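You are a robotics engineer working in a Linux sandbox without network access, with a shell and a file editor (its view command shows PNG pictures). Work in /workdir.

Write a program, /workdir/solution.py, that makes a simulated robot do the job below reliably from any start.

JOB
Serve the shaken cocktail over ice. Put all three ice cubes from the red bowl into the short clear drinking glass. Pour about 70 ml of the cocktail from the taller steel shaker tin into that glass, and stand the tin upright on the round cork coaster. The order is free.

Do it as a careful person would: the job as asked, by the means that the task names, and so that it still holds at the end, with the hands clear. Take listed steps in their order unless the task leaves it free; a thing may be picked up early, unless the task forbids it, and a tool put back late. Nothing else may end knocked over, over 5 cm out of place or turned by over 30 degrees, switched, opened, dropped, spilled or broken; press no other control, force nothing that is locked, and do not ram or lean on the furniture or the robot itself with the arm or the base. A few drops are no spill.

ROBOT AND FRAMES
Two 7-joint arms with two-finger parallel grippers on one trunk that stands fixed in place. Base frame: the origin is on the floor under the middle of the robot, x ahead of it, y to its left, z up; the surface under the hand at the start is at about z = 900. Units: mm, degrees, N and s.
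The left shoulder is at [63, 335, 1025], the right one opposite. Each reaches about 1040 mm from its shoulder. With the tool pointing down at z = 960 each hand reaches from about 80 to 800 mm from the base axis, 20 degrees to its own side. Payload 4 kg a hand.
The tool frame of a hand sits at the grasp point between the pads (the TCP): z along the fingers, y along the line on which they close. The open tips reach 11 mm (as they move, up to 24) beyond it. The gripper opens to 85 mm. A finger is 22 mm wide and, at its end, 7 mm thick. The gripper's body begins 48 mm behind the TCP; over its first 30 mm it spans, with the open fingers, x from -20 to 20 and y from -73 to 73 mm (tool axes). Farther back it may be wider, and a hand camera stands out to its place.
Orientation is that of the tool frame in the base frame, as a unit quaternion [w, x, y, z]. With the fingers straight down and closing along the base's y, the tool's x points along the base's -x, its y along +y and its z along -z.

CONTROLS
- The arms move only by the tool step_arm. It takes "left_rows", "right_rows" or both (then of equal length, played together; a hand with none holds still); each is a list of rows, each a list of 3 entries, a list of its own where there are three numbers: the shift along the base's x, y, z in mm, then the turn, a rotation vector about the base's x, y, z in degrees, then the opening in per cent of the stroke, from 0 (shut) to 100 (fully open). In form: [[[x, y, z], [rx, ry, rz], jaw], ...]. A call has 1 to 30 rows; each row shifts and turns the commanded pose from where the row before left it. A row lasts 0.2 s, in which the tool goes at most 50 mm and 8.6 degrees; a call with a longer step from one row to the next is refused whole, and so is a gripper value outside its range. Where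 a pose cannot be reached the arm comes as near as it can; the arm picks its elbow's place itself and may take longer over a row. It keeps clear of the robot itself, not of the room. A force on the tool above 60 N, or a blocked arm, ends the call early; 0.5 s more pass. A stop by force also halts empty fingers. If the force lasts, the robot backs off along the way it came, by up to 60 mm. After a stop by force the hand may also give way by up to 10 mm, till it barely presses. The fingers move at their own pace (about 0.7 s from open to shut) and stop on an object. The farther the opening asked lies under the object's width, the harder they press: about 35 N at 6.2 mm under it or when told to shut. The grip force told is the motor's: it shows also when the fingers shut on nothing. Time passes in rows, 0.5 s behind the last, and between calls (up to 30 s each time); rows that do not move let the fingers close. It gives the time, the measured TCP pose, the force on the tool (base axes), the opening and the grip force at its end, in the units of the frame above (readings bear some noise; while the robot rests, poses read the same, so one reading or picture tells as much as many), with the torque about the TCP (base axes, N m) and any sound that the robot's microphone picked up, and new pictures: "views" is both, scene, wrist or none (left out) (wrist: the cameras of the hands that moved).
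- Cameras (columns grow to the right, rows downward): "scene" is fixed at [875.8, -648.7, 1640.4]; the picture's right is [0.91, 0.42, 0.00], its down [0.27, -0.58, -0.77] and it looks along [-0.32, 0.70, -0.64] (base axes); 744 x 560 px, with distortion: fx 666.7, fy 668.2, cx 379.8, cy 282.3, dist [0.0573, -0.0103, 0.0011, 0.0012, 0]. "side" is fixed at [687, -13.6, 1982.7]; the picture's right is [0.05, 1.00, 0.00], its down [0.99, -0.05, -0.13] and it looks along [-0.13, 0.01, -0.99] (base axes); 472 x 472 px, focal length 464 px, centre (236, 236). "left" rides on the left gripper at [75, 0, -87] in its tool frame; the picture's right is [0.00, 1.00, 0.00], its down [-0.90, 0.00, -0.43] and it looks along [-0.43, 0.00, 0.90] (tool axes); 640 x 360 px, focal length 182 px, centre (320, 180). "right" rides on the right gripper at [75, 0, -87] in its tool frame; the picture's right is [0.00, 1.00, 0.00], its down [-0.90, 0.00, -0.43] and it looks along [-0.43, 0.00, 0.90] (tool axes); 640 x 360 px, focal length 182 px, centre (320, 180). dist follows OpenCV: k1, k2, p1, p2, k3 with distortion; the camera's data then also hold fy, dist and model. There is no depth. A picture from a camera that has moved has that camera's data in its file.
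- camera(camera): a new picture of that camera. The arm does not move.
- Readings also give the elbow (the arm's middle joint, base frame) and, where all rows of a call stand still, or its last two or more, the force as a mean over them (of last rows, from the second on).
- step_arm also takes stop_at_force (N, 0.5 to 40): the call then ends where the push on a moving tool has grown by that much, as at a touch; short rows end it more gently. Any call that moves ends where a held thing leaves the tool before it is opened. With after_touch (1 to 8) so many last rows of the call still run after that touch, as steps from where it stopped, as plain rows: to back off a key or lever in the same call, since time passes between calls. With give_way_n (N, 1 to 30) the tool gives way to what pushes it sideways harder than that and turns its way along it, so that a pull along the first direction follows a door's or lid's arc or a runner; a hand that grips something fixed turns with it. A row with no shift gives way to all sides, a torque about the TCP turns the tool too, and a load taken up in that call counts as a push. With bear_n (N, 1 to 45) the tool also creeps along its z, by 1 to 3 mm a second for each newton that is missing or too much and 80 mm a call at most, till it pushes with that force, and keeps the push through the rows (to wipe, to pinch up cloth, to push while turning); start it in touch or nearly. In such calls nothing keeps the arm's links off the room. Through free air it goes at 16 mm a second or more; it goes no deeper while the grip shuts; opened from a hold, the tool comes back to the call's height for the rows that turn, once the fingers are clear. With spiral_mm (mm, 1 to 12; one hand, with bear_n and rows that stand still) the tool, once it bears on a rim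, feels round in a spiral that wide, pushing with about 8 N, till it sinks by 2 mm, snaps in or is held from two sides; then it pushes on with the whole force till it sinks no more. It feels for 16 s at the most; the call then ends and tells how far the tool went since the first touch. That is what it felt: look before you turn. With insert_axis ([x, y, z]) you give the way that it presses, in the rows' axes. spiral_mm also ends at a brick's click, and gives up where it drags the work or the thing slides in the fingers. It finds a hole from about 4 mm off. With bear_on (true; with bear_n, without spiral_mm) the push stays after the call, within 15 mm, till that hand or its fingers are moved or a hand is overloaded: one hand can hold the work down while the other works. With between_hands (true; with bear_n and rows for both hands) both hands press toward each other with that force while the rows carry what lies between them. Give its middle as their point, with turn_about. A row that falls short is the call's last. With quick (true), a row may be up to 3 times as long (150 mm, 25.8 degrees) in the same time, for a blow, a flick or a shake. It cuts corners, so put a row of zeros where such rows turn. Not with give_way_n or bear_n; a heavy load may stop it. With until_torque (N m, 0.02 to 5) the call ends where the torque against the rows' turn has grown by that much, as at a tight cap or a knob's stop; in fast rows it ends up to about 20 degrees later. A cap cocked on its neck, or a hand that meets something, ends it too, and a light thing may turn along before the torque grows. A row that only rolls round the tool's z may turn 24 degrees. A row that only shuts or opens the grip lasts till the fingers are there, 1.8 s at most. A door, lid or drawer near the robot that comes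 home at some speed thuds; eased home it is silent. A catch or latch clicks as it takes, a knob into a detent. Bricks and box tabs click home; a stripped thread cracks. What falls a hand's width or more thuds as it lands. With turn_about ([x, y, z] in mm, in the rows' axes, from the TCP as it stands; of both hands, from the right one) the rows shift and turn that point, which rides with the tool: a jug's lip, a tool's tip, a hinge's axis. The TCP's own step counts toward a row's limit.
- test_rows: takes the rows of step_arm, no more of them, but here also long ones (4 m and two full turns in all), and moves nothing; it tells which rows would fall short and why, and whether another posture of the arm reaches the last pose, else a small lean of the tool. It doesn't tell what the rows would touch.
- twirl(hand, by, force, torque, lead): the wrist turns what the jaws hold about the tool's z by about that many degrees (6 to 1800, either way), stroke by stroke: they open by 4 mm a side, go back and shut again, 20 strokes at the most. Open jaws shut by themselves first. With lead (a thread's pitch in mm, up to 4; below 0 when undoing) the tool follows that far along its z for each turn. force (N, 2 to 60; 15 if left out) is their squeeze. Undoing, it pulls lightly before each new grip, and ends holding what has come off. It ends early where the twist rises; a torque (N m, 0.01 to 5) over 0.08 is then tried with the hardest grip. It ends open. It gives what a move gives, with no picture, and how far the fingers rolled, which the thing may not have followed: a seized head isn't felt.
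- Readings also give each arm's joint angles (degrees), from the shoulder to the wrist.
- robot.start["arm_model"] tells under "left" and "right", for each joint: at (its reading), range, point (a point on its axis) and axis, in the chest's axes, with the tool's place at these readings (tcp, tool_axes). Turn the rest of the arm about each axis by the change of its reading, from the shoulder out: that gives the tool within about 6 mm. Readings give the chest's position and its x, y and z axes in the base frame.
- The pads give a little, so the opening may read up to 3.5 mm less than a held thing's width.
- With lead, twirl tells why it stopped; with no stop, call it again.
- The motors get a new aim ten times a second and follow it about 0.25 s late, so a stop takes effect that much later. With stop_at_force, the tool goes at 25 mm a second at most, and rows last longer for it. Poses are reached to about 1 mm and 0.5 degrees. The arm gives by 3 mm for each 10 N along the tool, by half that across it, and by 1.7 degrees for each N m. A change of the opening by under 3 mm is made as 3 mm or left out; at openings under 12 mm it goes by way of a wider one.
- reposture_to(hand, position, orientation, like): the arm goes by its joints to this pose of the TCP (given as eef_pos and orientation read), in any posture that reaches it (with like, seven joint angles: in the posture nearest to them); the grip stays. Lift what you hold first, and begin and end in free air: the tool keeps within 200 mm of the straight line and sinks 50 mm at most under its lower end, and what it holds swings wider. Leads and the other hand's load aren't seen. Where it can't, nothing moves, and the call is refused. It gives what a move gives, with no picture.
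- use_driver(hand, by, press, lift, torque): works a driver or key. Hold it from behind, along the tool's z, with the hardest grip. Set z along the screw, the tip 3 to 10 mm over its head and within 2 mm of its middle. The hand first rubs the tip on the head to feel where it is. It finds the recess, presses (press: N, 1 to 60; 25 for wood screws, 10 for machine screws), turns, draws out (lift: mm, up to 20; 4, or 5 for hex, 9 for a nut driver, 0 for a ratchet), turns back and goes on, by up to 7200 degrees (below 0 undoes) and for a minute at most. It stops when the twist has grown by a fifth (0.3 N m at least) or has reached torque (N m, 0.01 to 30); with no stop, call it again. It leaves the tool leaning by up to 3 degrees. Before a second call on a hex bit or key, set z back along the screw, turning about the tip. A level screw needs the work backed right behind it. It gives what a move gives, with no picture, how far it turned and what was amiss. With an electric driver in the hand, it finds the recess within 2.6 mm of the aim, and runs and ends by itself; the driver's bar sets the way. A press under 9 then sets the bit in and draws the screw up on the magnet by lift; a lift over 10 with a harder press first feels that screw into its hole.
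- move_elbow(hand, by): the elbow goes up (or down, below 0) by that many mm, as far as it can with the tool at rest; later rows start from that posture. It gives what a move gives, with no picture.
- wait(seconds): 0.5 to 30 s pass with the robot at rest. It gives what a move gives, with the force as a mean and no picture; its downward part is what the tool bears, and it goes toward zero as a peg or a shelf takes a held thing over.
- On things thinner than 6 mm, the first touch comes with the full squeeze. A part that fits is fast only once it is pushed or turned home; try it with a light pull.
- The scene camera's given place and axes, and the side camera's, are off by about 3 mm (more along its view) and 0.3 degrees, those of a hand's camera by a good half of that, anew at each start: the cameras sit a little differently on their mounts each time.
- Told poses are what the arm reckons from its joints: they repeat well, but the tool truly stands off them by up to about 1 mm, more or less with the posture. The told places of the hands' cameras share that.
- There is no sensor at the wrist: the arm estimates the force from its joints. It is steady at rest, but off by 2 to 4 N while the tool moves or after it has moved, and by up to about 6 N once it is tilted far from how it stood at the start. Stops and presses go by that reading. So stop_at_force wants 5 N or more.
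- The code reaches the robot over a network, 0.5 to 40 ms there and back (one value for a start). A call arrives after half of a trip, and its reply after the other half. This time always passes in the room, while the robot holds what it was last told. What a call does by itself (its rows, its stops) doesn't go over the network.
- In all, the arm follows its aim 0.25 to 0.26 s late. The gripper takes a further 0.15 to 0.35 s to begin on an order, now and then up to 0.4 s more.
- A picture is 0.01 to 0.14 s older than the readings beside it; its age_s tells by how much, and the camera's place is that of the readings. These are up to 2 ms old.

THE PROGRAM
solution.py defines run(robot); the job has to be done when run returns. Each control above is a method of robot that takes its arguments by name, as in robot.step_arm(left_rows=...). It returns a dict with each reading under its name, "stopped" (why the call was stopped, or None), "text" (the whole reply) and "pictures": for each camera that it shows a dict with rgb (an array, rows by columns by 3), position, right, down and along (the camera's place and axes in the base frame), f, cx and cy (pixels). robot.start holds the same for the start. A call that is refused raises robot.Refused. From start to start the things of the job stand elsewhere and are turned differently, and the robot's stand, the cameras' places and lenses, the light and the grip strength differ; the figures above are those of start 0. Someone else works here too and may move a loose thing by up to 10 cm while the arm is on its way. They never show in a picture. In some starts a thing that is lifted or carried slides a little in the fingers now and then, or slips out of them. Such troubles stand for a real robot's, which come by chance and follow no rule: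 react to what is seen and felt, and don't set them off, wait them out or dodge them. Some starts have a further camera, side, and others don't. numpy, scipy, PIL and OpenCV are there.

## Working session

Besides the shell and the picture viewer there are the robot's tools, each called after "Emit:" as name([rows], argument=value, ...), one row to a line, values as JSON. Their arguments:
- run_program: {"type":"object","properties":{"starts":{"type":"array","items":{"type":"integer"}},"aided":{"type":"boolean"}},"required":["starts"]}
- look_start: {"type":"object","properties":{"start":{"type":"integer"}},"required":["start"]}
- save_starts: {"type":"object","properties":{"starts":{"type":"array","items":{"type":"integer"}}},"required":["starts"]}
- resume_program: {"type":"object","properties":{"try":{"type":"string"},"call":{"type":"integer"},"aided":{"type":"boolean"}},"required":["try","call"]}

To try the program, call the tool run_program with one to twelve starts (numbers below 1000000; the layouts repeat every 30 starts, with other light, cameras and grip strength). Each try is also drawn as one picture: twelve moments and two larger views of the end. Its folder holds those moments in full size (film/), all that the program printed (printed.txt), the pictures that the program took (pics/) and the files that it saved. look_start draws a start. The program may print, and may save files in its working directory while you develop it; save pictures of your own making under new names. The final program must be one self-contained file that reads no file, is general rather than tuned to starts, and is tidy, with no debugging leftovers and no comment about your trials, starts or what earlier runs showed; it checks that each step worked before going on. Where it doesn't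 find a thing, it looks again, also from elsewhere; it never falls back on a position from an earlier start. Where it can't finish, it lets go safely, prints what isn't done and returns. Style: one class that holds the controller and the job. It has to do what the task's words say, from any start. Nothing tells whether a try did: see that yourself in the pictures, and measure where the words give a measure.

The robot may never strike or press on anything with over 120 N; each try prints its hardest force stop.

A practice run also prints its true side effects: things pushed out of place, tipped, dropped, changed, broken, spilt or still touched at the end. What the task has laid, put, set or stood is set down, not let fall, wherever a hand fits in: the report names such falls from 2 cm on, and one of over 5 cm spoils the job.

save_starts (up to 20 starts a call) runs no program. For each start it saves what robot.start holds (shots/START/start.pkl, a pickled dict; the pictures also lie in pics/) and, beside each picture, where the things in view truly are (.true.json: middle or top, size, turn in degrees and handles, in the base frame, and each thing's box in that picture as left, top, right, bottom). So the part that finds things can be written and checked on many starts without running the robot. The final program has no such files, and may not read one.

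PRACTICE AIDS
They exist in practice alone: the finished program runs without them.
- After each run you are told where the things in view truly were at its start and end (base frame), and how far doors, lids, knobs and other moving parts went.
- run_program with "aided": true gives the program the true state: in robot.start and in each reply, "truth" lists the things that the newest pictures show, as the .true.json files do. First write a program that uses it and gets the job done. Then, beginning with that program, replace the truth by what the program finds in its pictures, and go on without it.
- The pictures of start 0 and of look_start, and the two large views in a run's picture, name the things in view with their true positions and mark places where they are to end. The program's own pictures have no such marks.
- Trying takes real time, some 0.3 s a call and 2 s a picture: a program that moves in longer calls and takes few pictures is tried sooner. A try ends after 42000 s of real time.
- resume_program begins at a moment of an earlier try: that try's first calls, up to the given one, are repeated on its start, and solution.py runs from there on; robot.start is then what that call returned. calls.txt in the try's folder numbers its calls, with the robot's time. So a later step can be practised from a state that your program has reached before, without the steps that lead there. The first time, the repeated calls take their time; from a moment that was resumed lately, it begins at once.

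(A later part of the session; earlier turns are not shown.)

```bash
cd /workdir; wc dev/main.py; sed -n 1,480p dev/main.py
```

```text
 1297  8456 69146 dev/main.py
"""Serves the shaken cocktail over ice.

The left hand handles the tin. The right hand watches the pour with its camera and carries the ice.
Lengths are in mm and angles in degrees. A hand's pose is a 4 x 4 matrix whose x runs along the
fingers, y along their closing line and z toward the hand's camera.
"""
import itertools
from collections import namedtuple

import cv2
import numpy as np
from scipy.spatial.distance import cdist
from scipy.spatial.transform import Rotation

TABLE = 900.0
UP = np.array([0.0, 0.0, 1.0])
COUNTER = ((640, 0), (420, 640))  # middle and reach of the part that is searched

# The things of the job
PORTION, CUBES = 70.0, 3
TIN_HEIGHT, TIN_RADIUS, GRIP_HEIGHT, GRIP_PITCH = 178.0, 47.0, 100.0, 20.0
GLASS_RIM, BOWL_RIM, BOWL_FLOOR, COASTER_TOP = TABLE + 115, TABLE + 97, TABLE + 4, TABLE + 6
CUBE_WIDTH, CUBE_HEIGHT = 31.0, 24.0
UPRIGHT, LYING = (21, 13.5, 12.25), (26.5, 13.5, 10.0)  # a cube's top: its height, half its length and half its width
FAINT, CLEAR = 0.08, 0.14  # under these scores, what looks like a cube in the bowl is likely to be, or may be, a reflection
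CARRY = GLASS_RIM + 35
WIDE, RAKE = 52, 14  # the fingers' opening to take a cube from the counter, and to push it there
PASSAGES = {  # how far back and up the open hand is on its way to the tin; low down, the tin leaves the fingers more play
    "low": ((55, 130), (55, 60), (50, -22), (14, -22), (0, 0)),
    "level": ((55, 130), (45, 55), (25, 8), (12, 2), (0, 0)),
}
SHAPES = {"tin": (30, 47, 184), "glass": (29, 38, 115), "bowl": (55, 93, 97)}  # foot radius, top radius, height
RINGS = {  # round edges: radius, height, weight
    "tin": ((46.7, 178, 1.0),),
    "glass": ((33.7, 114.5, 0.5), (38.6, 114.5, 0.5), (27.5, 5, 0.4)),
    "bowl": ((83.5, 96.5, 0.8), (92.5, 96.5, 0.8)),
    "coaster": ((50, 5, 1.0),),
    "juicer": ((70.5, 45, 0.6), (75.5, 45, 0.6)),
}
JUICER = ((66, 38, 36), (56, 20, 30), (44, 38, 24), (26, 50, 14), (8, 72, 4))  # rings of balls that cover it: radius, height, count

# The robot; balls are x, y, z and radius
TOOL_AXES = np.array([[0, 0, 1], [0, -1, 0], [1, 0, 0]], float)
UPPER_ARM, FOREARM, HAND_LENGTH = 420.0, 313.0, 310.0
ARM_REACH, DOWNWARD_REACH = 715.0, 660.0  # from the shoulder to the wrist, and on the counter to upright fingers
CAMERA = np.array([-87.0, 0.0, 75.0])
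MAST = (-48, 0, 30, 2500)
OPEN_FINGER = np.array([(-3, 42, 0, 14), (-42, 60, 0, 15), (-63, 59, 0, 15), (-84, 57, 0, 15)], float)
SHUT_FINGER = np.array([(11, 0, 0, 13), (-27, 19, 0, 15), (-48, 33, 0, 15), (-68, 46, 0, 15)], float)
HAND_BALLS = np.array([(-85, 0, 0, 38), (-100, 0, -35, 24), (-95, 0, 72, 26), (-148, 0, 45, 32), (-120, 0, 0, 39), (-155, 0, 0, 42),
                       (-190, 0, 0, 44), (-230, 0, 0, 44), (-270, 0, 0, 44), (-310, 0, 0, 50)], float)
TIN_BALLS = np.array([(0, 0, 20, 36), (0, 0, 65, 40), (0, 0, 110, 45), (0, 0, 155, 52)], float)
POSTURES = {"left": [60, 0, -10, 106, -110, -87, 70], "right": [15, -15, 0, 105, -10, 50, 15]}
LOOKOUTS = {  # place, heading, pitch; the first is where the hand rests
    "left": (((400, 200, 1260), 10, 40), ((430, 120, 1230), 25, 20), ((540, 170, 1300), -10, 35), ((500, 230, 1350), -25, 40)),
    "right": (((450, -200, 1220), 25, 45), ((450, -200, 1220), 25, 45), ((640, -230, 1230), 50, 45), ((540, -330, 1260), 25, 55)),
}
STOWED = ((420, 400, 1360), 20, 40)  # the left hand, out of the right arm's way

Choice = namedtuple("Choice", "score merit room route label")
SHORT = "it fell short"


# Geometry

def frame(at, heading=0.0, pitch=0.0, roll=0.0, point=(0, 0, 0)):
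    """The pose that puts its own `point` on `at`; x runs along the heading, pitched down, rolled about the heading."""
    pose = np.eye(4)
    pose[:3, :3] = Rotation.from_euler("ZXY", [heading, roll, pitch], degrees=True).as_matrix()
    pose[:3, 3] = np.asarray(at, float) - pose[:3, :3] @ point
    return pose


TIN_GRIP = frame((-7, 0, GRIP_HEIGHT), pitch=GRIP_PITCH)  # the left hand's pose in the tin's frame


def carried(pose, points):
    return np.asarray(points) @ pose[:3, :3].T + pose[:3, 3]


def moved(pose, shift):
    pose = pose.copy()
    pose[:3, 3] += shift
    return pose


def raised(pose, height):
    return moved(pose, max(height - pose[2, 3], 0) * UP)


def ahead(heading):
    return np.array([np.cos(np.radians(heading)), np.sin(np.radians(heading)), 0.0])


def unit(vectors):
    return vectors / np.linalg.norm(vectors, axis=-1, keepdims=True)


def apart(points, place):
    """Distance on the counter's plane."""
    return np.linalg.norm(np.asarray(points)[..., :2] - place[:2], axis=-1)


def gap(start, end):
    """Shift and rotation vector from one pose to another."""
    return end[:3, 3] - start[:3, 3], Rotation.from_matrix(end[:3, :3] @ start[:3, :3].T).as_rotvec(degrees=True)


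def between(route, stride=40.0, turn=12.0):
    """Evenly spaced poses along a route of poses, without the first."""
    poses = []
    for start, end in zip(route, route[1:]):
        shift, twist = gap(start, end)
        count = int(np.ceil(max(np.linalg.norm(shift) / stride, np.linalg.norm(twist) / turn, 1e-3)))
        part = np.arange(1, count + 1)[:, None] / count
        leg = np.tile(np.eye(4), (count, 1, 1))
        leg[:, :3, :3] = Rotation.from_rotvec(part * twist, degrees=True).as_matrix() @ start[:3, :3]
        leg[:, :3, 3] = start[:3, 3] + part * shift
        poses.append(leg)
    return np.concatenate(poses)


def grid(middle, reach, step, z=TABLE):
    xs, ys = (m + step * np.arange(-int(r / step), int(r / step) + 1) for m, r in zip(middle, np.broadcast_to(reach, 2)))
    return np.stack(np.broadcast_arrays(xs[:, None], ys[None], float(z)), -1)


LANDING = grid(*COUNTER, 3.0, TABLE + CUBE_HEIGHT / 2)  # where a cube that has slipped is looked for


def passage(grasp, heading, way):
    return [moved(grasp, up * UP - back * ahead(heading)) for back, up in PASSAGES[way]]


def outline(name):
    """Points round the foot and the top of a thing, in its own frame."""
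    foot, top, height = SHAPES[name]
    return np.array([radius * ahead(angle) + z * UP for radius, z in ((foot, 0), (top, height)) for angle in range(0, 360, 15)])


def claw(opening):
    """Points in the hand's frame: where the finger ends sweep as they shut, and the outside of links and camera."""
    reach, side = np.interp(opening, [32, 46, 66, 85], [12.3, 10.8, 6.8, 0]), opening / 2
    ends = list(itertools.product((23, 11), np.linspace(CUBE_WIDTH / 2, side + 7, 4), (-11, 0, 11)))
    corners = np.array([(reach + 6, side + 7, 11), (reach - 26, side + 12, 11), (reach - 40, side + 32, 14), (1.15 * reach - 87, 68, 14), (-100, 60, 20)])
    links = [(x, y, way * z) for x, y, z in np.linspace(corners[:-1], corners[1:], 5).reshape(-1, 3) for way in (1, -1)]
    camera = [(x, y, z) for x, z in ((-74, 88), (-84, 58), (-100, 98)) for y in (0, 22)]
    return [np.vstack([points, np.multiply(points, (1, -1, 1))]) for points in (ends, links + camera)]


def askew(cube, heading):
    """The angle between a heading and the nearest of a cube's edges."""
    return abs((heading - cube[2] + 45) % 90 - 45)


def headings_round(cube, step):
    """The headings that the right hand can take, in steps from one of a cube's edges."""
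    return [heading for heading in cube[2] % 90 + np.arange(-180, 181, step) if -80 < heading < 135]


def astride(foot, heading, pitch):
    """The pose in which the fingers, once shut, end on the floor on both sides of a cube."""
    lean = np.cos(np.radians(pitch))
    return frame(foot + 11 * abs(lean) * UP + 10 * lean * ahead(heading), heading, pitch, point=(23, 0, 0))


def swoop(pose, heading, pitch):
    """A route down to a pose on the counter, its last part along the fingers."""
    near = moved(pose, -45 * pose[:3, 0])
    return [frame([*near[:2, 3], CARRY], heading, pitch - 15), near, pose]


def crowding(rooms):
    """The cost of having only so many mm of room."""
    return 30 * np.exp(-np.maximum(rooms, -200) / 15).sum()


def bowl_radius(z):
    """The bowl's inner radius at a height."""
    return 46 + 38 * np.sqrt(1 - np.clip((BOWL_RIM - z) / (BOWL_RIM - BOWL_FLOOR), 0, 1) ** 2)


def glass_radius(depth):
    """The glass's inner radius at a depth under its rim."""
    return 28 + 0.068 * (106 - depth)


def glass_volume(depth):
    """Millilitres in the glass when the drink stands this far under the rim."""
    return np.interp(depth, (50, 80, 106), (160, 56.5, 0))


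# Pictures

def prepare(picture):
    """A view: the picture with its tones, its edges and a mask of what is not hidden.

    An edge is a complex number, its strength from 0 to 1 and twice the angle of its normal.
    """
    view = dict(picture)
    light = cv2.GaussianBlur(np.log(view["rgb"].astype(np.float32) + 12), (0, 0), 0.6)
    red, green, blue = light.transpose(2, 0, 1)
    view["tones"] = tones = np.dstack([light.mean(2), 2 * (red - blue), 3 * green - 1.5 * (red + blue)])
    slope = (cv2.Scharr(tones, cv2.CV_32F, 1, 0) + 1j * cv2.Scharr(tones, cv2.CV_32F, 0, 1)) / 32
    power = (np.abs(slope) ** 2).sum(2)
    edges = (slope ** 2).sum(2) / (power + max(0.02 ** 2, 2.5 ** 2 * np.median(power)))
    view["edges"] = np.dstack([edges.real, edges.imag]).astype(np.float32)
    view["clear"] = np.ones(power.shape, np.float32)
    return view


def project(view, points):
    """Pixel places of points, and whether they lie in the picture."""
    rays = (points - view["position"]) @ np.array([view["right"], view["down"], view["along"]]).T
    depth = np.maximum(rays[..., 2], 1.0)
    x, y = rays[..., 0] / depth, rays[..., 1] / depth
    inside = (rays[..., 2] > 20) & (x * x + y * y < 6)
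    if "dist" in view:
        k1, k2, p1, p2, k3 = view["dist"]
        r2 = np.minimum(x * x + y * y, 1.5)
        bulge = 1 + r2 * (k1 + r2 * (k2 + r2 * k3))
        x, y = x * bulge + 2 * p1 * x * y + p2 * (r2 + 2 * x * x), y * bulge + p1 * (r2 + 2 * y * y) + 2 * p2 * x * y
    u, v = view["f"] * x + view["cx"] - 0.5, view.get("fy", view["f"]) * y + view["cy"] - 0.5
    rows, columns = view["clear"].shape
    return u.astype(np.float32), v.astype(np.float32), inside & (u > 1) & (u < columns - 2) & (v > 1) & (v < rows - 2)


def sample(view, image, points):
    """An image's values at a grid of points, and how clearly the view shows these points."""
    u, v, inside = project(view, points)
    return cv2.remap(image, u, v, cv2.INTER_LINEAR), inside * cv2.remap(view["clear"], u, v, cv2.INTER_LINEAR)


def hide(view, *bodies):
    """The view with the parts that these bodies, each given by points, cover left out of all searches."""
    clear = view["clear"].copy()
    for points in bodies:
        u, v, _ = project(view, points)
        hull = cv2.convexHull(np.clip(np.c_[u, v], -3000, 3000).round().astype(np.int32))
        cv2.fillConvexPoly(clear, hull, 0)
        cv2.polylines(clear, [hull], True, 0, 4)
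    return dict(view, clear=clear)


def edges_on(view, plane):
    """The view's edges laid on a level plane, and how clearly it shows the plane."""
    u, v, _ = project(view, plane)
    edges, seen = sample(view, view["edges"], plane)
    edges = edges @ np.array([1, 1j], np.complex64)
    half = np.sqrt(edges)
    normal = sum(way * (half.real * du + half.imag * dv) for way, du, dv in zip((1, 1j), np.gradient(u), np.gradient(v)))
    return seen * np.abs(edges) * normal ** 2 / (np.abs(normal) ** 2 + 1e-12), seen


def spots(reach, step):
    steps = np.arange(-int(reach / step) - 1, int(reach / step) + 2)
    return step * (steps[:, None] + 1j * steps + 1e-6)


def match(image, kernel):
    parts = (np.real, np.imag) if np.iscomplexobj(kernel) else (np.real,)
    return sum(cv2.filter2D(part(image).astype(np.float32), -1, part(kernel).astype(np.float32), borderType=cv2.BORDER_CONSTANT) for part in parts)


def disc_mean(image, seen, inner, outer, step):
    """The mean of what is seen of an image between two radii round each place."""
    radius = np.abs(spots(outer, step))
    disc = (radius >= inner) & (radius <= outer)
    return match(image * seen, disc) / np.maximum(match(seen, disc), 0.08 * disc.sum())


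def ring_score(view, plane, radius, blur):
    step = plane[1, 0, 0] - plane[0, 0, 0]
    around = spots(radius + 2.5 * blur, step)
    band = np.exp(-0.5 * ((np.abs(around) - radius) / blur) ** 2)
    edges, seen = edges_on(view, plane)
    return match(edges, band * unit(around[..., None])[..., 0] ** 2) / np.maximum(match(seen, band), 0.7 * band.sum())


def wood(view):
    """The pixels that have about the counter's colour, in shade or glare."""
    hsv = cv2.cvtColor(cv2.GaussianBlur(view["rgb"].astype(np.float32) / 255, (0, 0), 1.0), cv2.COLOR_RGB2HSV)
    colours, seen = sample(view, hsv, grid((700, 0), (250, 350), 10))
    colours = colours[(seen > 0) & (colours[..., 1] > 0.2) & (colours[..., 2] > 0.25)]
    if len(colours) < 20:
        return np.zeros_like(view["clear"])
    usual_hue, usual_tint, usual_value = np.median(colours, 0)
    hue, tint, value = hsv.transpose(2, 0, 1)
    glare = np.clip((value - 0.85) / 0.1, 0, 1)
    return ((hue > usual_hue - 10) & (hue < usual_hue + 22 + 12 * glare) & (tint > (0.5 - 0.3 * glare) * usual_tint)
            & (value > 0.3 * usual_value)).astype(np.float32)


def cork_score(view, plane):
    """Cork is speckled evenly, and is no darker than the counter round it."""
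    step, edges = plane[1, 0, 0] - plane[0, 0, 0], view["edges"]
    speckle = cv2.GaussianBlur(np.linalg.norm(edges, axis=2), (0, 0), 2) - np.linalg.norm(cv2.GaussianBlur(edges, (0, 0), 2), axis=2)
    speckle, seen = sample(view, np.sqrt(np.maximum(wood(view) * speckle, 0)), plane)
    light = sample(view, view["tones"][..., 0], plane)[0]
    mean, square, lit = (disc_mean(image, seen, 0, 43, step) for image in (speckle, speckle ** 2, light))
    beside, lit_beside = (disc_mean(image, seen, 58, 72, step) for image in (speckle, light))
    return mean - np.sqrt(np.maximum(square - mean ** 2, 0)) - 0.7 * beside + np.minimum(lit - lit_beside, 0.05)


def evidence(view, name, plane):
    """How much each place of a plane looks like the foot of this thing."""
    blur = 0.8 + 0.5 * (plane[1, 0, 0] - plane[0, 0, 0])
    score = np.maximum(sum(weight * ring_score(view, plane + height * UP, radius, blur) for radius, height, weight in RINGS[name]), 0)
    if name == "coaster":
        return 2 * np.sqrt(score * np.maximum(cork_score(view, plane + 6 * UP), 0))
    return score


def peak(scores, plane):
    return scores.max(), plane[np.unravel_index(scores.argmax(), scores.shape)][:2]


def find(views, name):
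    """The place on which views from all round agree, or None where no place stands out."""
    plane, total = grid(*COUNTER, 2.0), 0
    for view in views:
        scores = evidence(view, name, plane)
        slack = 11 if view["f"] > 300 else 5  # the fixed cameras' places are known less well
        total = total + 0.7 * cv2.dilate(scores, cv2.getStructuringElement(cv2.MORPH_ELLIPSE, (slack, slack))) + 0.3 * scores
    best, place = peak(total, plane)
    return place if best > 1.25 * total[apart(plane, place) > 40].max() else None


def sight(views, name, near, foot=TABLE):
    """Where close views show a thing that was last at `near`, or None."""
    plane = grid(near, 225 if name == "bowl" else 195, 1.0, foot)
    scores = np.mean([evidence(view, name, plane) for view in views], 0)
    distance = apart(plane, near)
    best, place = peak((scores + 0.1 * (distance < 14)) * (distance < 125), plane)
    return place if best > 0.38 else None


def same_cork(before, view, place):
    """Whether what a view shows of the coaster has the speckles of an earlier view from the same spot."""
    plane, grains = grid(place, 46, 1.5, COASTER_TOP), []
    for light in (before["tones"][..., 0], view["tones"][..., 0]):
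        grain, seen = sample(view, np.tanh((light - cv2.GaussianBlur(light, (0, 0), 1.5)) / 0.02), plane)
        grains.append(grain[(seen > 0.9) & (apart(plane, place) < 46)])
    return len(grains[0]) < 200 or np.corrcoef(grains)[0, 1] > 0.35


def bareness(view, plane):
    """How much of the air above each place, at a tall bottle's height, lets the counter show through."""
    counter = wood(view)
    shown, seen = np.array([sample(view, counter, plane + height * UP) for height in range(90, 211, 20)]).transpose(1, 0, 2, 3)
    return np.where(seen.mean(0) > 0.7, (shown * seen).sum(0) / np.maximum(seen.sum(0), 1), np.nan)


def clutter(views, plane):
    """How busy, or unlike the counter, each place looks from nearly all sides that show it."""
    busy = []
    for view in views:
        image = cv2.GaussianBlur(np.maximum(np.linalg.norm(view["edges"], axis=2) ** 2, 1 - wood(view)), (0, 0), 1.5)
        values, seen = sample(view, image, plane + 35 * UP)
        busy.append(np.where(seen > 0, cv2.GaussianBlur(values, (0, 0), 2), np.inf))
    least, second = np.sort(busy, axis=0)[:2]
    return np.nan_to_num((least + second) / 2, posinf=0)


def find_juicer(views):
    """Points on the citrus juicer, if it shows: on its dish, its cone and, along the line where the views are busiest, its handle and spout."""
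    place = find(views, "juicer")
    if place is None:
        return np.zeros((0, 3))
    middle = np.array([*place, TABLE])
    lines = np.array([[middle + radius * ahead(angle) + height * UP for radius in (-104, -92, 92, 104) for height in (25, 36)] for angle in range(0, 180, 4)])
    busy = [np.multiply(*sample(view, cv2.GaussianBlur(np.linalg.norm(view["edges"], axis=2) ** 2, (0, 0), 1.5), lines)).mean(1) for view in views]
    dish = [middle + radius * ahead(360 * step / count) + height * UP for radius, height, count in JUICER for step in range(count)]
    return np.vstack([dish, lines[np.mean(busy, 0).argmax()]])


def tin_slip(view, tin):
    """How the held tin's rim differs from where the pose `tin` has it, as a pose in the tin's frame, or None."""
    angles, best = np.linspace(0, 2 * np.pi, 49), np.zeros(4)
    x, y, z = 46.7 * np.cos(angles), 46.7 * np.sin(angles), TIN_HEIGHT - GRIP_HEIGHT
    for blur, spans in ((6, ((12, 2), (2, 2), (20, 1), (14, 2))), (2, ((2, 0.5), (1.5, 0.5), (2, 0.25), (2, 0.5)))):
        tries = best + np.array(list(itertools.product(*(np.arange(-span, span + 1e-6, step) for span, step in spans))))
        forward, aside, up, pitch = tries.T[..., None]
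        cos, sin = np.cos(np.radians(pitch)), np.sin(np.radians(pitch))
        rims = carried(tin, np.stack([forward + x * cos + z * sin, aside + y, GRIP_HEIGHT + up - x * sin + z * cos], -1))
        u, v, inside = project(view, rims)
        edges = cv2.remap(cv2.GaussianBlur(view["edges"], (0, 0), blur), u, v, cv2.INTER_LINEAR) @ np.array([1, 1j])
        along = np.diff(u) + 1j * np.diff(v)
        scores = -(inside[:, 1:] * edges[:, 1:] * np.conj(along / (np.abs(along) + 1e-6)) ** 2).real.mean(1)
        best = tries[scores.argmax()]
    if scores.max() < 0.25:
        return None
    return frame((best[0], 0, GRIP_HEIGHT + best[2]), pitch=best[3], point=(0, 0, GRIP_HEIGHT))


def glass_rim(view, near):
    plane = grid(near, 52, 0.5, GLASS_RIM - 0.5)
    scores = sum(ring_score(view, plane, radius, 1.2) for radius, _, _ in RINGS["glass"][:2])
    return peak(scores * (apart(plane, near) < 9), plane)[1]


def drink_level(view, place, most):
    """Millilitres in the glass, up to `most`, from where its far wall turns yellow; 0 where it doesn't."""
    depths, band = np.arange(50, 110, 0.5), 8
    angles = np.arctan2(*(place - view["position"][:2])[::-1]) + np.radians(np.linspace(-55, 55, 45))
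    radii = glass_radius(depths)[:, None]
    wall = np.stack(np.broadcast_arrays(place[0] + radii * np.cos(angles), place[1] + radii * np.sin(angles), GLASS_RIM - 1.5 - depths[:, None]), -1)
    tones = sample(view, view["tones"], wall)[0]
    yellow = tones[..., 2] / np.maximum(tones[..., 1], 0.5)
    lines = np.arange(band, len(depths) - band + 1)
    steps = np.array([np.median(yellow[line:line + band].mean(0) - yellow[line - band:line].mean(0)) for line in lines])
    volumes = glass_volume(depths[lines] - 0.25)
    steps[volumes > most] = 0
    return volumes[steps.argmax()] if steps.max() > 0.06 else 0.0


def find_cubes(views, middle, reach, count, floor, top=UPRIGHT):
    """The likeliest cubes (x, y, yaw, score) round a place; a cube's top is a blank patch with four straight edges."""
    height, *sizes = top
    plane = grid(middle, reach + 26, 1.0, floor + height)
    edges = [edges_on(view, plane)[0] for view in views]
    lines, busy = np.mean(edges, 0), np.mean(np.abs(edges), 0)
    yaws, scores = np.arange(0, 180, 7.5), []
    for yaw in yaws:
        sides = []
        for side in range(4):
            way = np.exp(1j * np.radians(yaw + 90 * side))
            around, out, along = spots(22, 1.0) / way, sizes[side % 2], sizes[1 - side % 2]
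            band = np.exp(-0.5 * (around.real - out) ** 2) * np.clip(along - 1.5 - np.abs(around.imag), 0, 1)
            sides.append(match(lines, band / band.sum() * way ** 2))
        patch = np.maximum(np.abs(around.real), np.abs(around.imag)) < sizes[1] - 4.25
        scores.append(0.75 * np.mean(sides, 0) + 0.25 * np.min(sides, 0) - 0.5 * match(busy, patch / patch.sum()))
    scores, yaws, cubes = np.where(apart(plane, middle) < reach, np.max(scores, 0), -1), yaws[np.argmax(scores, 0)], []
    for _ in range(count):
        score, place = peak(scores, plane)
        cubes.append(np.array([*place, yaws.flat[scores.argmax()], score]))
        scores[apart(plane, place) < 22] = -1
    return cubes


def change(before, view):
    """How much each pixel differs between two views from one place, in units of their grain."""
    difference = np.linalg.norm(cv2.GaussianBlur(view["tones"] - before["tones"], (0, 0), 0.8), axis=2)
    texture = np.linalg.norm(before["tones"] - cv2.GaussianBlur(before["tones"], (0, 0), 2), axis=2)
    return np.minimum(difference / (np.median(difference) + 0.4 * cv2.GaussianBlur(texture, (0, 0), 2)), 8)


def novelty(befores, views, bodies):
    """How strongly several cameras agree that something of a cube's size has come to lie at each place, beside the bodies."""
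    step, changes = LANDING[1, 0, 0] - LANDING[0, 0, 0], []
    for before, view in zip(befores, views):
        changed, seen = sample(hide(view, *bodies), change(before, view), LANDING)
        blob = disc_mean(changed, seen, 0, 16, step) - disc_mean(changed, seen, 34, 50, step)
        changes.append(np.sqrt(np.maximum(blob, 0)))
    return np.sum(changes, 0) - 0.7 * np.max(changes, 0)


def glass_change(befores, views, place):
    """How much the inside of the glass has changed, by the two cameras that show it best."""
    inside = np.concatenate([grid(place, 20, 2.0, TABLE + height) for height in range(30, 80, 10)])
    changes = [np.multiply(*sample(view, change(before, view), inside)).mean() for before, view in zip(befores, views)]
    return np.mean(sorted(changes)[-2:])


class Bartender:
    def __init__(self, robot):
        self.robot = robot
        self.readings = dict(robot.start)
        self.opening = {"left": 85.0, "right": 85.0}
        self.shoulder = {hand: np.add(robot.start["chest position"], robot.start["arm_model"][hand]["point"][1]) for hand in self.opening}
        self.places = {}
        self.unseen = False  # whether the last close look missed its thing
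        self.counter = grid(*COUNTER, 5.0)
        self.bare = np.full(self.counter.shape[:2], np.nan)
        self.tall = np.zeros((0, 2))
        self.low = np.zeros((0, 4))
        self.tin_foot = TABLE
        self.spare_place = None
        self.bowl_home = None  # where the bowl belongs, once it has been slid aside
        self.doubted = None  # where the coaster lay when it last seemed to have moved under the tin
```

```bash
cd /workdir; sed -n 480,880p dev/main.py
```

```text
        self.doubted = None  # where the coaster lay when it last seemed to have moved under the tin
        self.grip = None  # the left hand's pose in the frame of the tin that it holds
        self.poured, self.served, self.on_coaster = 0.0, 0, False

    # The job

    def work(self):
        try:
            self.survey()
            self.repeat(self.take_tin, "take the tin")
            self.repeat(self.pour, "pour")
            if self.coaster_is_in_the_way():
                self.park_tin()
                self.rest("left")
                self.serve_ice()
                self.repeat(self.put_on_coaster, "stand the tin on the coaster")
            else:
                self.repeat(self.put_on_coaster, "stand the tin on the coaster")
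                self.serve_ice()
        except (RuntimeError, self.robot.Refused) as trouble:
            print(f"Stopped: {trouble}")
            self.let_go()
        if abs(self.poured - PORTION) > 10:
            print(f"Not done: the glass holds about {self.poured:.0f} ml instead of {PORTION:.0f}")
        if self.served < CUBES:
            print(f"Not done: only {self.served} of {CUBES} ice cubes were put into the glass")
        if not self.on_coaster:
            print("Not done: the tin isn't on the coaster")

    @staticmethod
    def repeat(step, purpose):
        if not any(step() for _ in range(7)):
            raise RuntimeError(f"couldn't {purpose}")

    def let_go(self):
        """Stands a held tin back on the counter and takes both hands clear."""
        steps = [lambda: self.rest("right"), lambda: self.rest("left")]
        if self.grip is not None:
            steps.insert(1, self.park_tin)
        if self.holds_cube():
            steps.insert(0, self.return_cube)
        for step in steps:
            try:
                step()
            except (RuntimeError, self.robot.Refused) as trouble:
                print(f"While letting go: {trouble}")

    # Looking

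    def look(self, *cameras):
        present = [camera for camera in cameras if camera in self.robot.start["pictures"]]
        return [prepare(self.robot.camera(camera=camera)["pictures"][camera]) for camera in present]

    def survey(self):
        views = [prepare(picture) for picture in self.robot.start["pictures"].values()]
        for hand in ("right", "left"):
            self.repeat(lambda: self.unfold(hand), f"bring the {hand} arm into its posture")
        views += self.look("left", "right")
        for name in ("tin", "glass", "bowl", "coaster"):
            place = find(views, name)
            if place is None:
                self.search(name)
            else:
                self.places[name] = place
        self.map_tall_things(views)

    def search(self, name):
        """Looks for a thing anew, from one lookout after another."""
        views, stowed = [], apart(self.pose("left")[:, 3], STOWED[0]) < 20
        for hand in ("right",) if stowed else ("right", "left"):
            self.rest(hand)
        hands = ("right",) if stowed or self.grip is not None else ("left", "right")
        for turn in (1, 2, 3):
            for hand in hands:
                self.move(hand, frame(*LOOKOUTS[hand][turn]))
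            views += self.look(*hands, *(("scene", "side") if turn == 1 else ()))
            place = find(views, name)
            if place is not None:
                self.places[name] = place
                return
        raise RuntimeError(f"the {name} wasn't found")

    def confirm(self, name, views, within=7):
        """Updates a thing's place from close views; tells whether it is still where it was."""
        was = self.places[name]
        place = sight(views, name, was, self.tin_foot if name == "tin" else TABLE)
        self.unseen = place is None
        if place is not None:
            self.places[name] = place
        return place is not None and apart(place, was) < within

    def has_left(self, name, views):
        """Whether views that show only part of a thing have it clearly somewhere else."""
        place = sight(views, name, self.places[name])
        if place is None or apart(place, self.places[name]) < 15:
            return False
        self.places[name], self.unseen = place, False
        return True

    def start_over(self, name, *routes):
        """Backs the hands off a thing that has moved, and searches for it if it is out of sight."""
        for hand, *route in routes:
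            self.travel(hand, *route)
        if self.unseen:
            self.search(name)
        return False

    def bodies(self):
        """The outlines of the tin, the glass and the bowl."""
        return [carried(self.tin_pose(), outline("tin")), *(outline(name) + [*self.places[name], TABLE] for name in ("glass", "bowl"))]

    def map_tall_things(self, views):
        """Tall things stand where no view so far has seen the counter through the air."""
        for view in views:
            self.bare = np.fmax(self.bare, bareness(hide(view, self.bodies()[0]), self.counter))
        tall = (self.bare < 0.6) & (self.counter[..., 0] > 400)
        for name, (_, radius, _) in SHAPES.items():
            self.bare[apart(self.counter, self.places[name]) < radius + 25] = 1
        tall = cv2.morphologyEx((tall & (self.bare < 0.6)).astype(np.uint8), cv2.MORPH_OPEN, np.ones((3, 3), np.uint8))
        border = tall > cv2.erode(tall, np.ones((3, 3), np.uint8))
        border &= np.min([apart(self.counter, place) for place in self.places.values()], 0) < 450
        self.tall = self.counter[border][::3, :2]

    # Moving

    def note(self, reply):
        self.readings.update(reply)
        return reply

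    def pose(self, hand):
        w, x, y, z = self.readings[f"{hand}_orientation"]
        pose = np.eye(4)
        pose[:3, :3] = Rotation.from_quat([x, y, z, w]).as_matrix() @ TOOL_AXES
        pose[:3, 3] = self.readings[f"{hand}_eef_pos"]
        return pose

    def rows(self, hand, poses):
        jaw = min(100.0, self.opening[hand] / 0.85)
        return [[part.tolist() for part in gap(*pair)] + [jaw] for pair in zip([self.pose(hand), *poses], poses)]

    def move(self, hand, *route, speed=150.0, turn=35.0, **options):
        """Follows the route; returns why it didn't get to its end, or None."""
        rows = self.rows(hand, between([self.pose(hand), *route], speed / 5, turn / 5))
        for first in range(0, len(rows), 30):
            reply = self.note(self.robot.step_arm(**{f"{hand}_rows": rows[first:first + 30]}, **options))
            if reply["stopped"]:
                return reply["stopped"]
        shift, twist = gap(self.pose(hand), route[-1])
        return SHORT if np.linalg.norm(shift) > 8 or np.linalg.norm(twist) > 4 else None

    def travel(self, hand, *route, **options):
        """Follows a route through free air to its end."""
        why = self.move(hand, *route, **options)
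        if why == SHORT:  # an arm that set out while it pressed on something ends off by as much as it gave
            why = self.move(hand, route[-1], **options)
        if why:
            raise RuntimeError(f"the {hand} hand didn't get through: {why}")

    def set_fingers(self, hand, opening):
        """Gives the width that the fingers reach."""
        self.opening[hand] = opening
        self.note(self.robot.step_arm(**{f"{hand}_rows": self.rows(hand, [self.pose(hand)] * 3)}))
        return self.readings[f"{hand}_grip_width"]

    def wait(self, seconds):
        self.note(self.robot.wait(seconds=seconds))

    def reposture(self, hand, pose):
        x, y, z, w = Rotation.from_matrix(pose[:3, :3] @ TOOL_AXES).as_quat()
        self.note(self.robot.reposture_to(hand=hand, position=pose[:3, 3].tolist(), orientation=[w, x, y, z], like=POSTURES[hand]))

    def unfold(self, hand):
        """Takes an arm into its working posture; where it finds no way there, shifts it a little for the next try."""
        try:
            self.reposture(hand, frame(*LOOKOUTS[hand][1]))
            return True
        except self.robot.Refused:
            self.move(hand, moved(self.pose(hand), (0, 22 if hand == "left" else -22, 12)))
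            return False

    def lifted(self, hand, height):
        """The hand's pose raised to a height, and drawn toward the shoulder as far as the arm's length asks."""
        pose = raised(self.pose(hand), height)
        wrist = carried(pose, (-HAND_LENGTH, 0, 0)) - self.shoulder[hand]
        beyond = np.hypot(*wrist[:2]) - np.sqrt(max(ARM_REACH ** 2 - wrist[2] ** 2, 0))
        return moved(pose, -max(beyond, 0) * unit(wrist * (1, 1, 0)))

    def withdraw(self, hand, pose):
        """Takes a hand to a pose in free air; without the tin, by another posture where the present one falls short."""
        if hand == "left" and self.grip is not None:
            self.travel(hand, pose)
        elif self.move(hand, pose):
            self.reposture(hand, pose)

    def rest(self, hand):
        place, heading, pitch = LOOKOUTS[hand][0]
        self.move(hand, self.lifted(hand, 1230 if hand == "left" else 1130))
        self.withdraw(hand, frame(place, heading, GRIP_PITCH if hand == "left" and self.grip is not None else pitch))

    def regain_posture(self):
        """Brings the left arm to rest with its elbow up."""
        self.rest("right")
        self.rest("left")
        self.note(self.robot.move_elbow(hand="left", by=150))
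        if self.grip is None:
            self.reposture("left", self.pose("left"))

    # Choosing routes

    def limb(self, hand, poses):
        """Balls that cover the arm and its load at these poses, and how far its joints are from their limits, in mm."""
        fingers, shoulder = poses[:, :3, 0], self.shoulder[hand]
        wrist = poses[:, :3, 3] - HAND_LENGTH * fingers
        span = np.linalg.norm(wrist - shoulder, axis=1, keepdims=True)
        out = (wrist - shoulder) / span
        across = unit(np.cross(UP, out))
        along = (UPPER_ARM ** 2 - FOREARM ** 2 + span ** 2) / (2 * span)
        elbow = shoulder + along * out + np.sqrt(np.maximum(UPPER_ARM ** 2 - along ** 2, 0)) * np.cross(out, across)
        forearm = unit(wrist - elbow)
        bend = np.degrees(np.arccos(np.clip((forearm * fingers).sum(1), -1, 1)))
        cocked = (np.cross(forearm, across) * fingers).sum(1) * (1 if hand == "left" else -1)
        unflipped = np.degrees(np.arcsin(np.clip(np.hypot((across * fingers).sum(1), np.maximum(cocked, 0)), 0, 1)))
        ease = np.min([span[:, 0] - 250, 722 - span[:, 0], 4 * (114 - bend), 4 * (unflipped - 8)])
        spread = 1.0 if hand == "left" else (CUBE_WIDTH if self.holds_cube() else self.opening[hand]) / 85
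        finger = SHUT_FINGER + spread * (OPEN_FINGER - SHUT_FINGER)
        balls = np.vstack([HAND_BALLS, finger, finger * (1, -1, 1, 1)])
        if hand == "left" and self.grip is not None:
            balls = np.vstack([balls, np.c_[carried(np.linalg.inv(self.grip), TIN_BALLS[:, :3]), TIN_BALLS[:, 3]]])
        centres = np.einsum("nij,kj->nki", poses[:, :3, :3], balls[:, :3]) + poses[:, None, :3, 3]
        centres = np.concatenate([centres, wrist[:, None] + np.linspace(0.2, 1, 5)[:, None] * (elbow - wrist)[:, None]], 1)
        radii = np.broadcast_to(np.r_[balls[:, 3], [52] * 5], centres.shape[:2])
        return np.dstack([centres, radii]).reshape(-1, 4), ease

    def swept(self, hand, *route):
        """Balls that cover the arm from where it is, along a route."""
        return self.limb(hand, between([self.pose(hand), self.pose(hand), *route], 80, 25))[0]

    def leeway(self, hand, route, posts, others):
        """The room in mm that a route leaves to the joints' limits, to each post, to tall things and to other balls."""
        balls, ease = self.limb(hand, between(route))
        count = len(posts) + 1
        posts = np.array([MAST, *posts, *((x, y, 10, TABLE + 340) for x, y in self.tall)])
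        beside = np.linalg.norm(balls[:, None, :2] - posts[:, :2], axis=2) - posts[:, 2]
        above = balls[:, None, 2] - posts[:, 3]
        clear = np.hypot(np.maximum(beside, 0), np.maximum(above, 0)) + np.minimum(np.maximum(beside, above), 0)
        clear = (clear - balls[:, 3:]).min(0)
        rooms = [ease + 20, *clear[:count], clear[count:].min(initial=500)]
        if len(others):
            rooms.append((cdist(balls[:, :3], others[:, :3]) - others[:, 3] - balls[:, 3:]).min())
        return np.array(rooms)

    def rank(self, hand, options, avoid, others=(), start=None):
        """Sorts (route, merit, label) options by their merit and the room that they leave, the best first."""
        posts = [(*self.places[name], SHAPES[name][1], TABLE + SHAPES[name][2]) for name in avoid]
        start = self.pose(hand) if start is None else start
        ranked = []
        for route, merit, label in options:
            rooms = self.leeway(hand, [start, *route], posts, others)
            ranked.append(Choice(merit - crowding(rooms), merit, rooms.min(), route, label))
        return sorted(ranked, key=lambda choice: -choice.score)

    def can_follow(self, hand, choice):
        """Whether the arm's joints allow a route from its present posture."""
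        verdict = self.robot.test_rows(**{f"{hand}_rows": self.rows(hand, choice.route)})["text"]
        return "fall short" not in verdict or "other arm" in verdict

    def followable(self, hand, ranked, count=1):
        """The best of the ranked choices that have room and that the arm can follow; failing these, the best as they are."""
        roomy = (choice for choice in ranked[:12] if choice.room > min(ranked[0].room - 1, 10))
        return list(itertools.islice((choice for choice in roomy if self.can_follow(hand, choice)), count)) or ranked[:count]

    def choose(self, hand, options, avoid, others=()):
        return self.followable(hand, self.rank(hand, options, avoid, others))[0]

    def left_choices(self, options, avoid, others=(), count=1):
        """The best options for the left hand; where its arm's posture bars the very best, they set out from a better one."""
        options = list(options)
        ranked = self.rank("left", options, avoid, others)
        if not self.can_follow("left", ranked[0]):
            self.regain_posture()
            ranked = self.rank("left", options, avoid, others)
        return self.followable("left", ranked, count)

    # Taking the tin

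    def grasp_route(self, heading, way):
        return passage(frame([*self.places["tin"], self.tin_foot], heading) @ TIN_GRIP, heading, way)

    def take_tin(self):
        options = ((self.grasp_route(heading, way), 8 * (way == "low") - 0.05 * abs(heading - 35), (heading, way))
                   for heading, way in itertools.product(range(-60, 95, 5), PASSAGES))
        plan = self.left_choices(options, ["glass", "bowl"], self.swept("right"))[0]
        for pose in plan.route[:2]:
            self.travel("left", pose)
            if not self.confirm("tin", self.look("left")):
                return self.start_over("tin", ("left", plan.route[0]))
        route = self.grasp_route(*plan.label)
        self.travel("left", *route[1:3])
        stopped = self.move("left", *route[3:], speed=60)
        slip = None
        if not stopped and 74 < self.set_fingers("left", 0) < 84:
            slip = tin_slip(self.look("left")[0], self.pose("left") @ np.linalg.inv(TIN_GRIP))
        if slip is None:
            self.set_fingers("left", 85)
            self.travel("left", *route[3::-1], speed=80)
            return False
        self.grip, self.on_coaster = np.linalg.inv(slip) @ TIN_GRIP, False
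        if self.spare_place is None:
            self.spare_place = self.places["tin"]
        self.travel("left", moved(route[-1], (CARRY - self.tin_foot) * UP), speed=100)
        self.check_grip()
        return True

    def tin_pose(self):
        return frame([*self.places["tin"], self.tin_foot]) if self.grip is None else self.pose("left") @ np.linalg.inv(self.grip)

    def check_grip(self):
        """Follows the tin where it has slid in the fingers."""
        if self.readings["left_grip_width"] < 50:
            self.grip = None
            raise RuntimeError("the tin slipped out of the fingers")
        slip = tin_slip(self.look("left")[0], self.tin_pose())
        if slip is not None:
            self.grip = np.linalg.inv(slip) @ self.grip

    # Pouring

    def pour_pose(self, heading, tilt):
        lift = np.interp(tilt, [0, 45, 66, 78], [CARRY + TIN_HEIGHT - GLASS_RIM, 55, 19, 13])
        short = np.interp(tilt, [0, 45, 66], [30, 25, 18])
        lip = np.array([*self.places["glass"], GLASS_RIM + lift]) + short * ahead(heading + 90)
        return frame(lip, heading, roll=tilt, point=(0, -TIN_RADIUS, TIN_HEIGHT)) @ self.grip

    def gauge_options(self):
        """Poses from which the right hand's camera sees the glass's rim and, as level as may be, its far wall."""
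        glass = self.places["glass"]
        for heading, pitch, back, height in itertools.product(range(0, 125, 10), (25, 35, 45, 55), (95, 125), (1022, 1055)):
            watch = frame(np.array([*glass, height]) - back * ahead(heading), heading, pitch)
            eye = carried(watch, CAMERA)
            level, rim = np.array([*glass, TABLE + 34]) - eye, np.array([*glass, GLASS_RIM]) + 38 * ahead(heading) - eye
            if np.degrees(np.arctan2(-rim[2], np.hypot(*rim[:2]))) > pitch - 14:
                yield [raised(watch, 1150), watch], 6000 * np.hypot(*level[:2]) / (level @ level), (heading, pitch, back, height)

    def plan_pour(self):
        pours = (([self.pour_pose(heading, tilt) for tilt in (0, 45, 66, 86)], -0.05 * abs(heading), heading) for heading in range(-60, 95, 5))
        plans = [(pour, self.choose("right", self.gauge_options(), ["bowl", "glass"], self.swept("left", *pour.route)))
                 for pour in self.left_choices(pours, ["bowl"], count=5)]
        return max(plans, key=lambda plan: plan[0].score + plan[1].score)

    def pour(self):
        for stage in (1, 2):
            pour, watch = self.plan_pour()
            heading, away = pour.label, ("right", watch.route[0])
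            self.travel("right", *watch.route[:stage])
            views = self.look("right")
            self.map_tall_things(views)
            if not self.confirm("glass", views):
                return self.start_over("glass", away)
        upright, leaning = self.pour_pose(heading, 0), self.pour_pose(heading, 45)
        self.travel("left", upright, speed=120, turn=25)
        try:
            self.travel("left", leaning, speed=80, turn=20)
            self.check_grip()
            done = self.confirm("glass", self.look("right")) and self.fill(heading)
        finally:
            self.move("left", leaning, upright, speed=100, turn=25)
        if not done:
            return self.start_over("glass", away)
        self.travel(*away)
        return True

    def fill(self, heading):
        """Tilts the tin bit by bit till the glass holds its portion; ends early if the glass has moved."""
        self.travel("left", self.pour_pose(heading, 62), speed=40, turn=10)
        view, = self.look("right")
        if not self.confirm("glass", [view]):
            return False
        rim, tilt, width = glass_rim(view, self.places["glass"]), 68.0, self.readings["left_grip_width"]
        while tilt < 96 and self.poured < PORTION - 4:
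            self.travel("left", self.pour_pose(heading, tilt), speed=30, turn=4)
            self.wait(np.interp(PORTION - self.poured, (6, 16), (0.6, 2.0)))
            self.poured = drink_level(self.look("right")[0], rim, self.poured + 75) or self.poured
            if self.poured > PORTION - 25:  # the stream makes waves: near the end, stop it and read the calm level
                self.travel("left", self.pour_pose(heading, tilt - 8), speed=40, turn=15)
                self.poured = self.calm_level(rim) or self.poured
            if abs(self.readings["left_grip_width"] - width) > 0.6:
                width = self.readings["left_grip_width"]
                self.check_grip()
            tilt += np.clip((PORTION - self.poured) / 25, 0.2, 2.0)
        self.travel("left", self.pour_pose(heading, 66), speed=40, turn=15)
        return True

    def calm_level(self, rim):
        levels = []
        for pause in (1.5, 0.5, 0.5):
            self.wait(pause)
            levels.append(drink_level(self.look("right")[0], rim, self.poured + 30))
        return np.median(levels)

    # Standing the tin down
```

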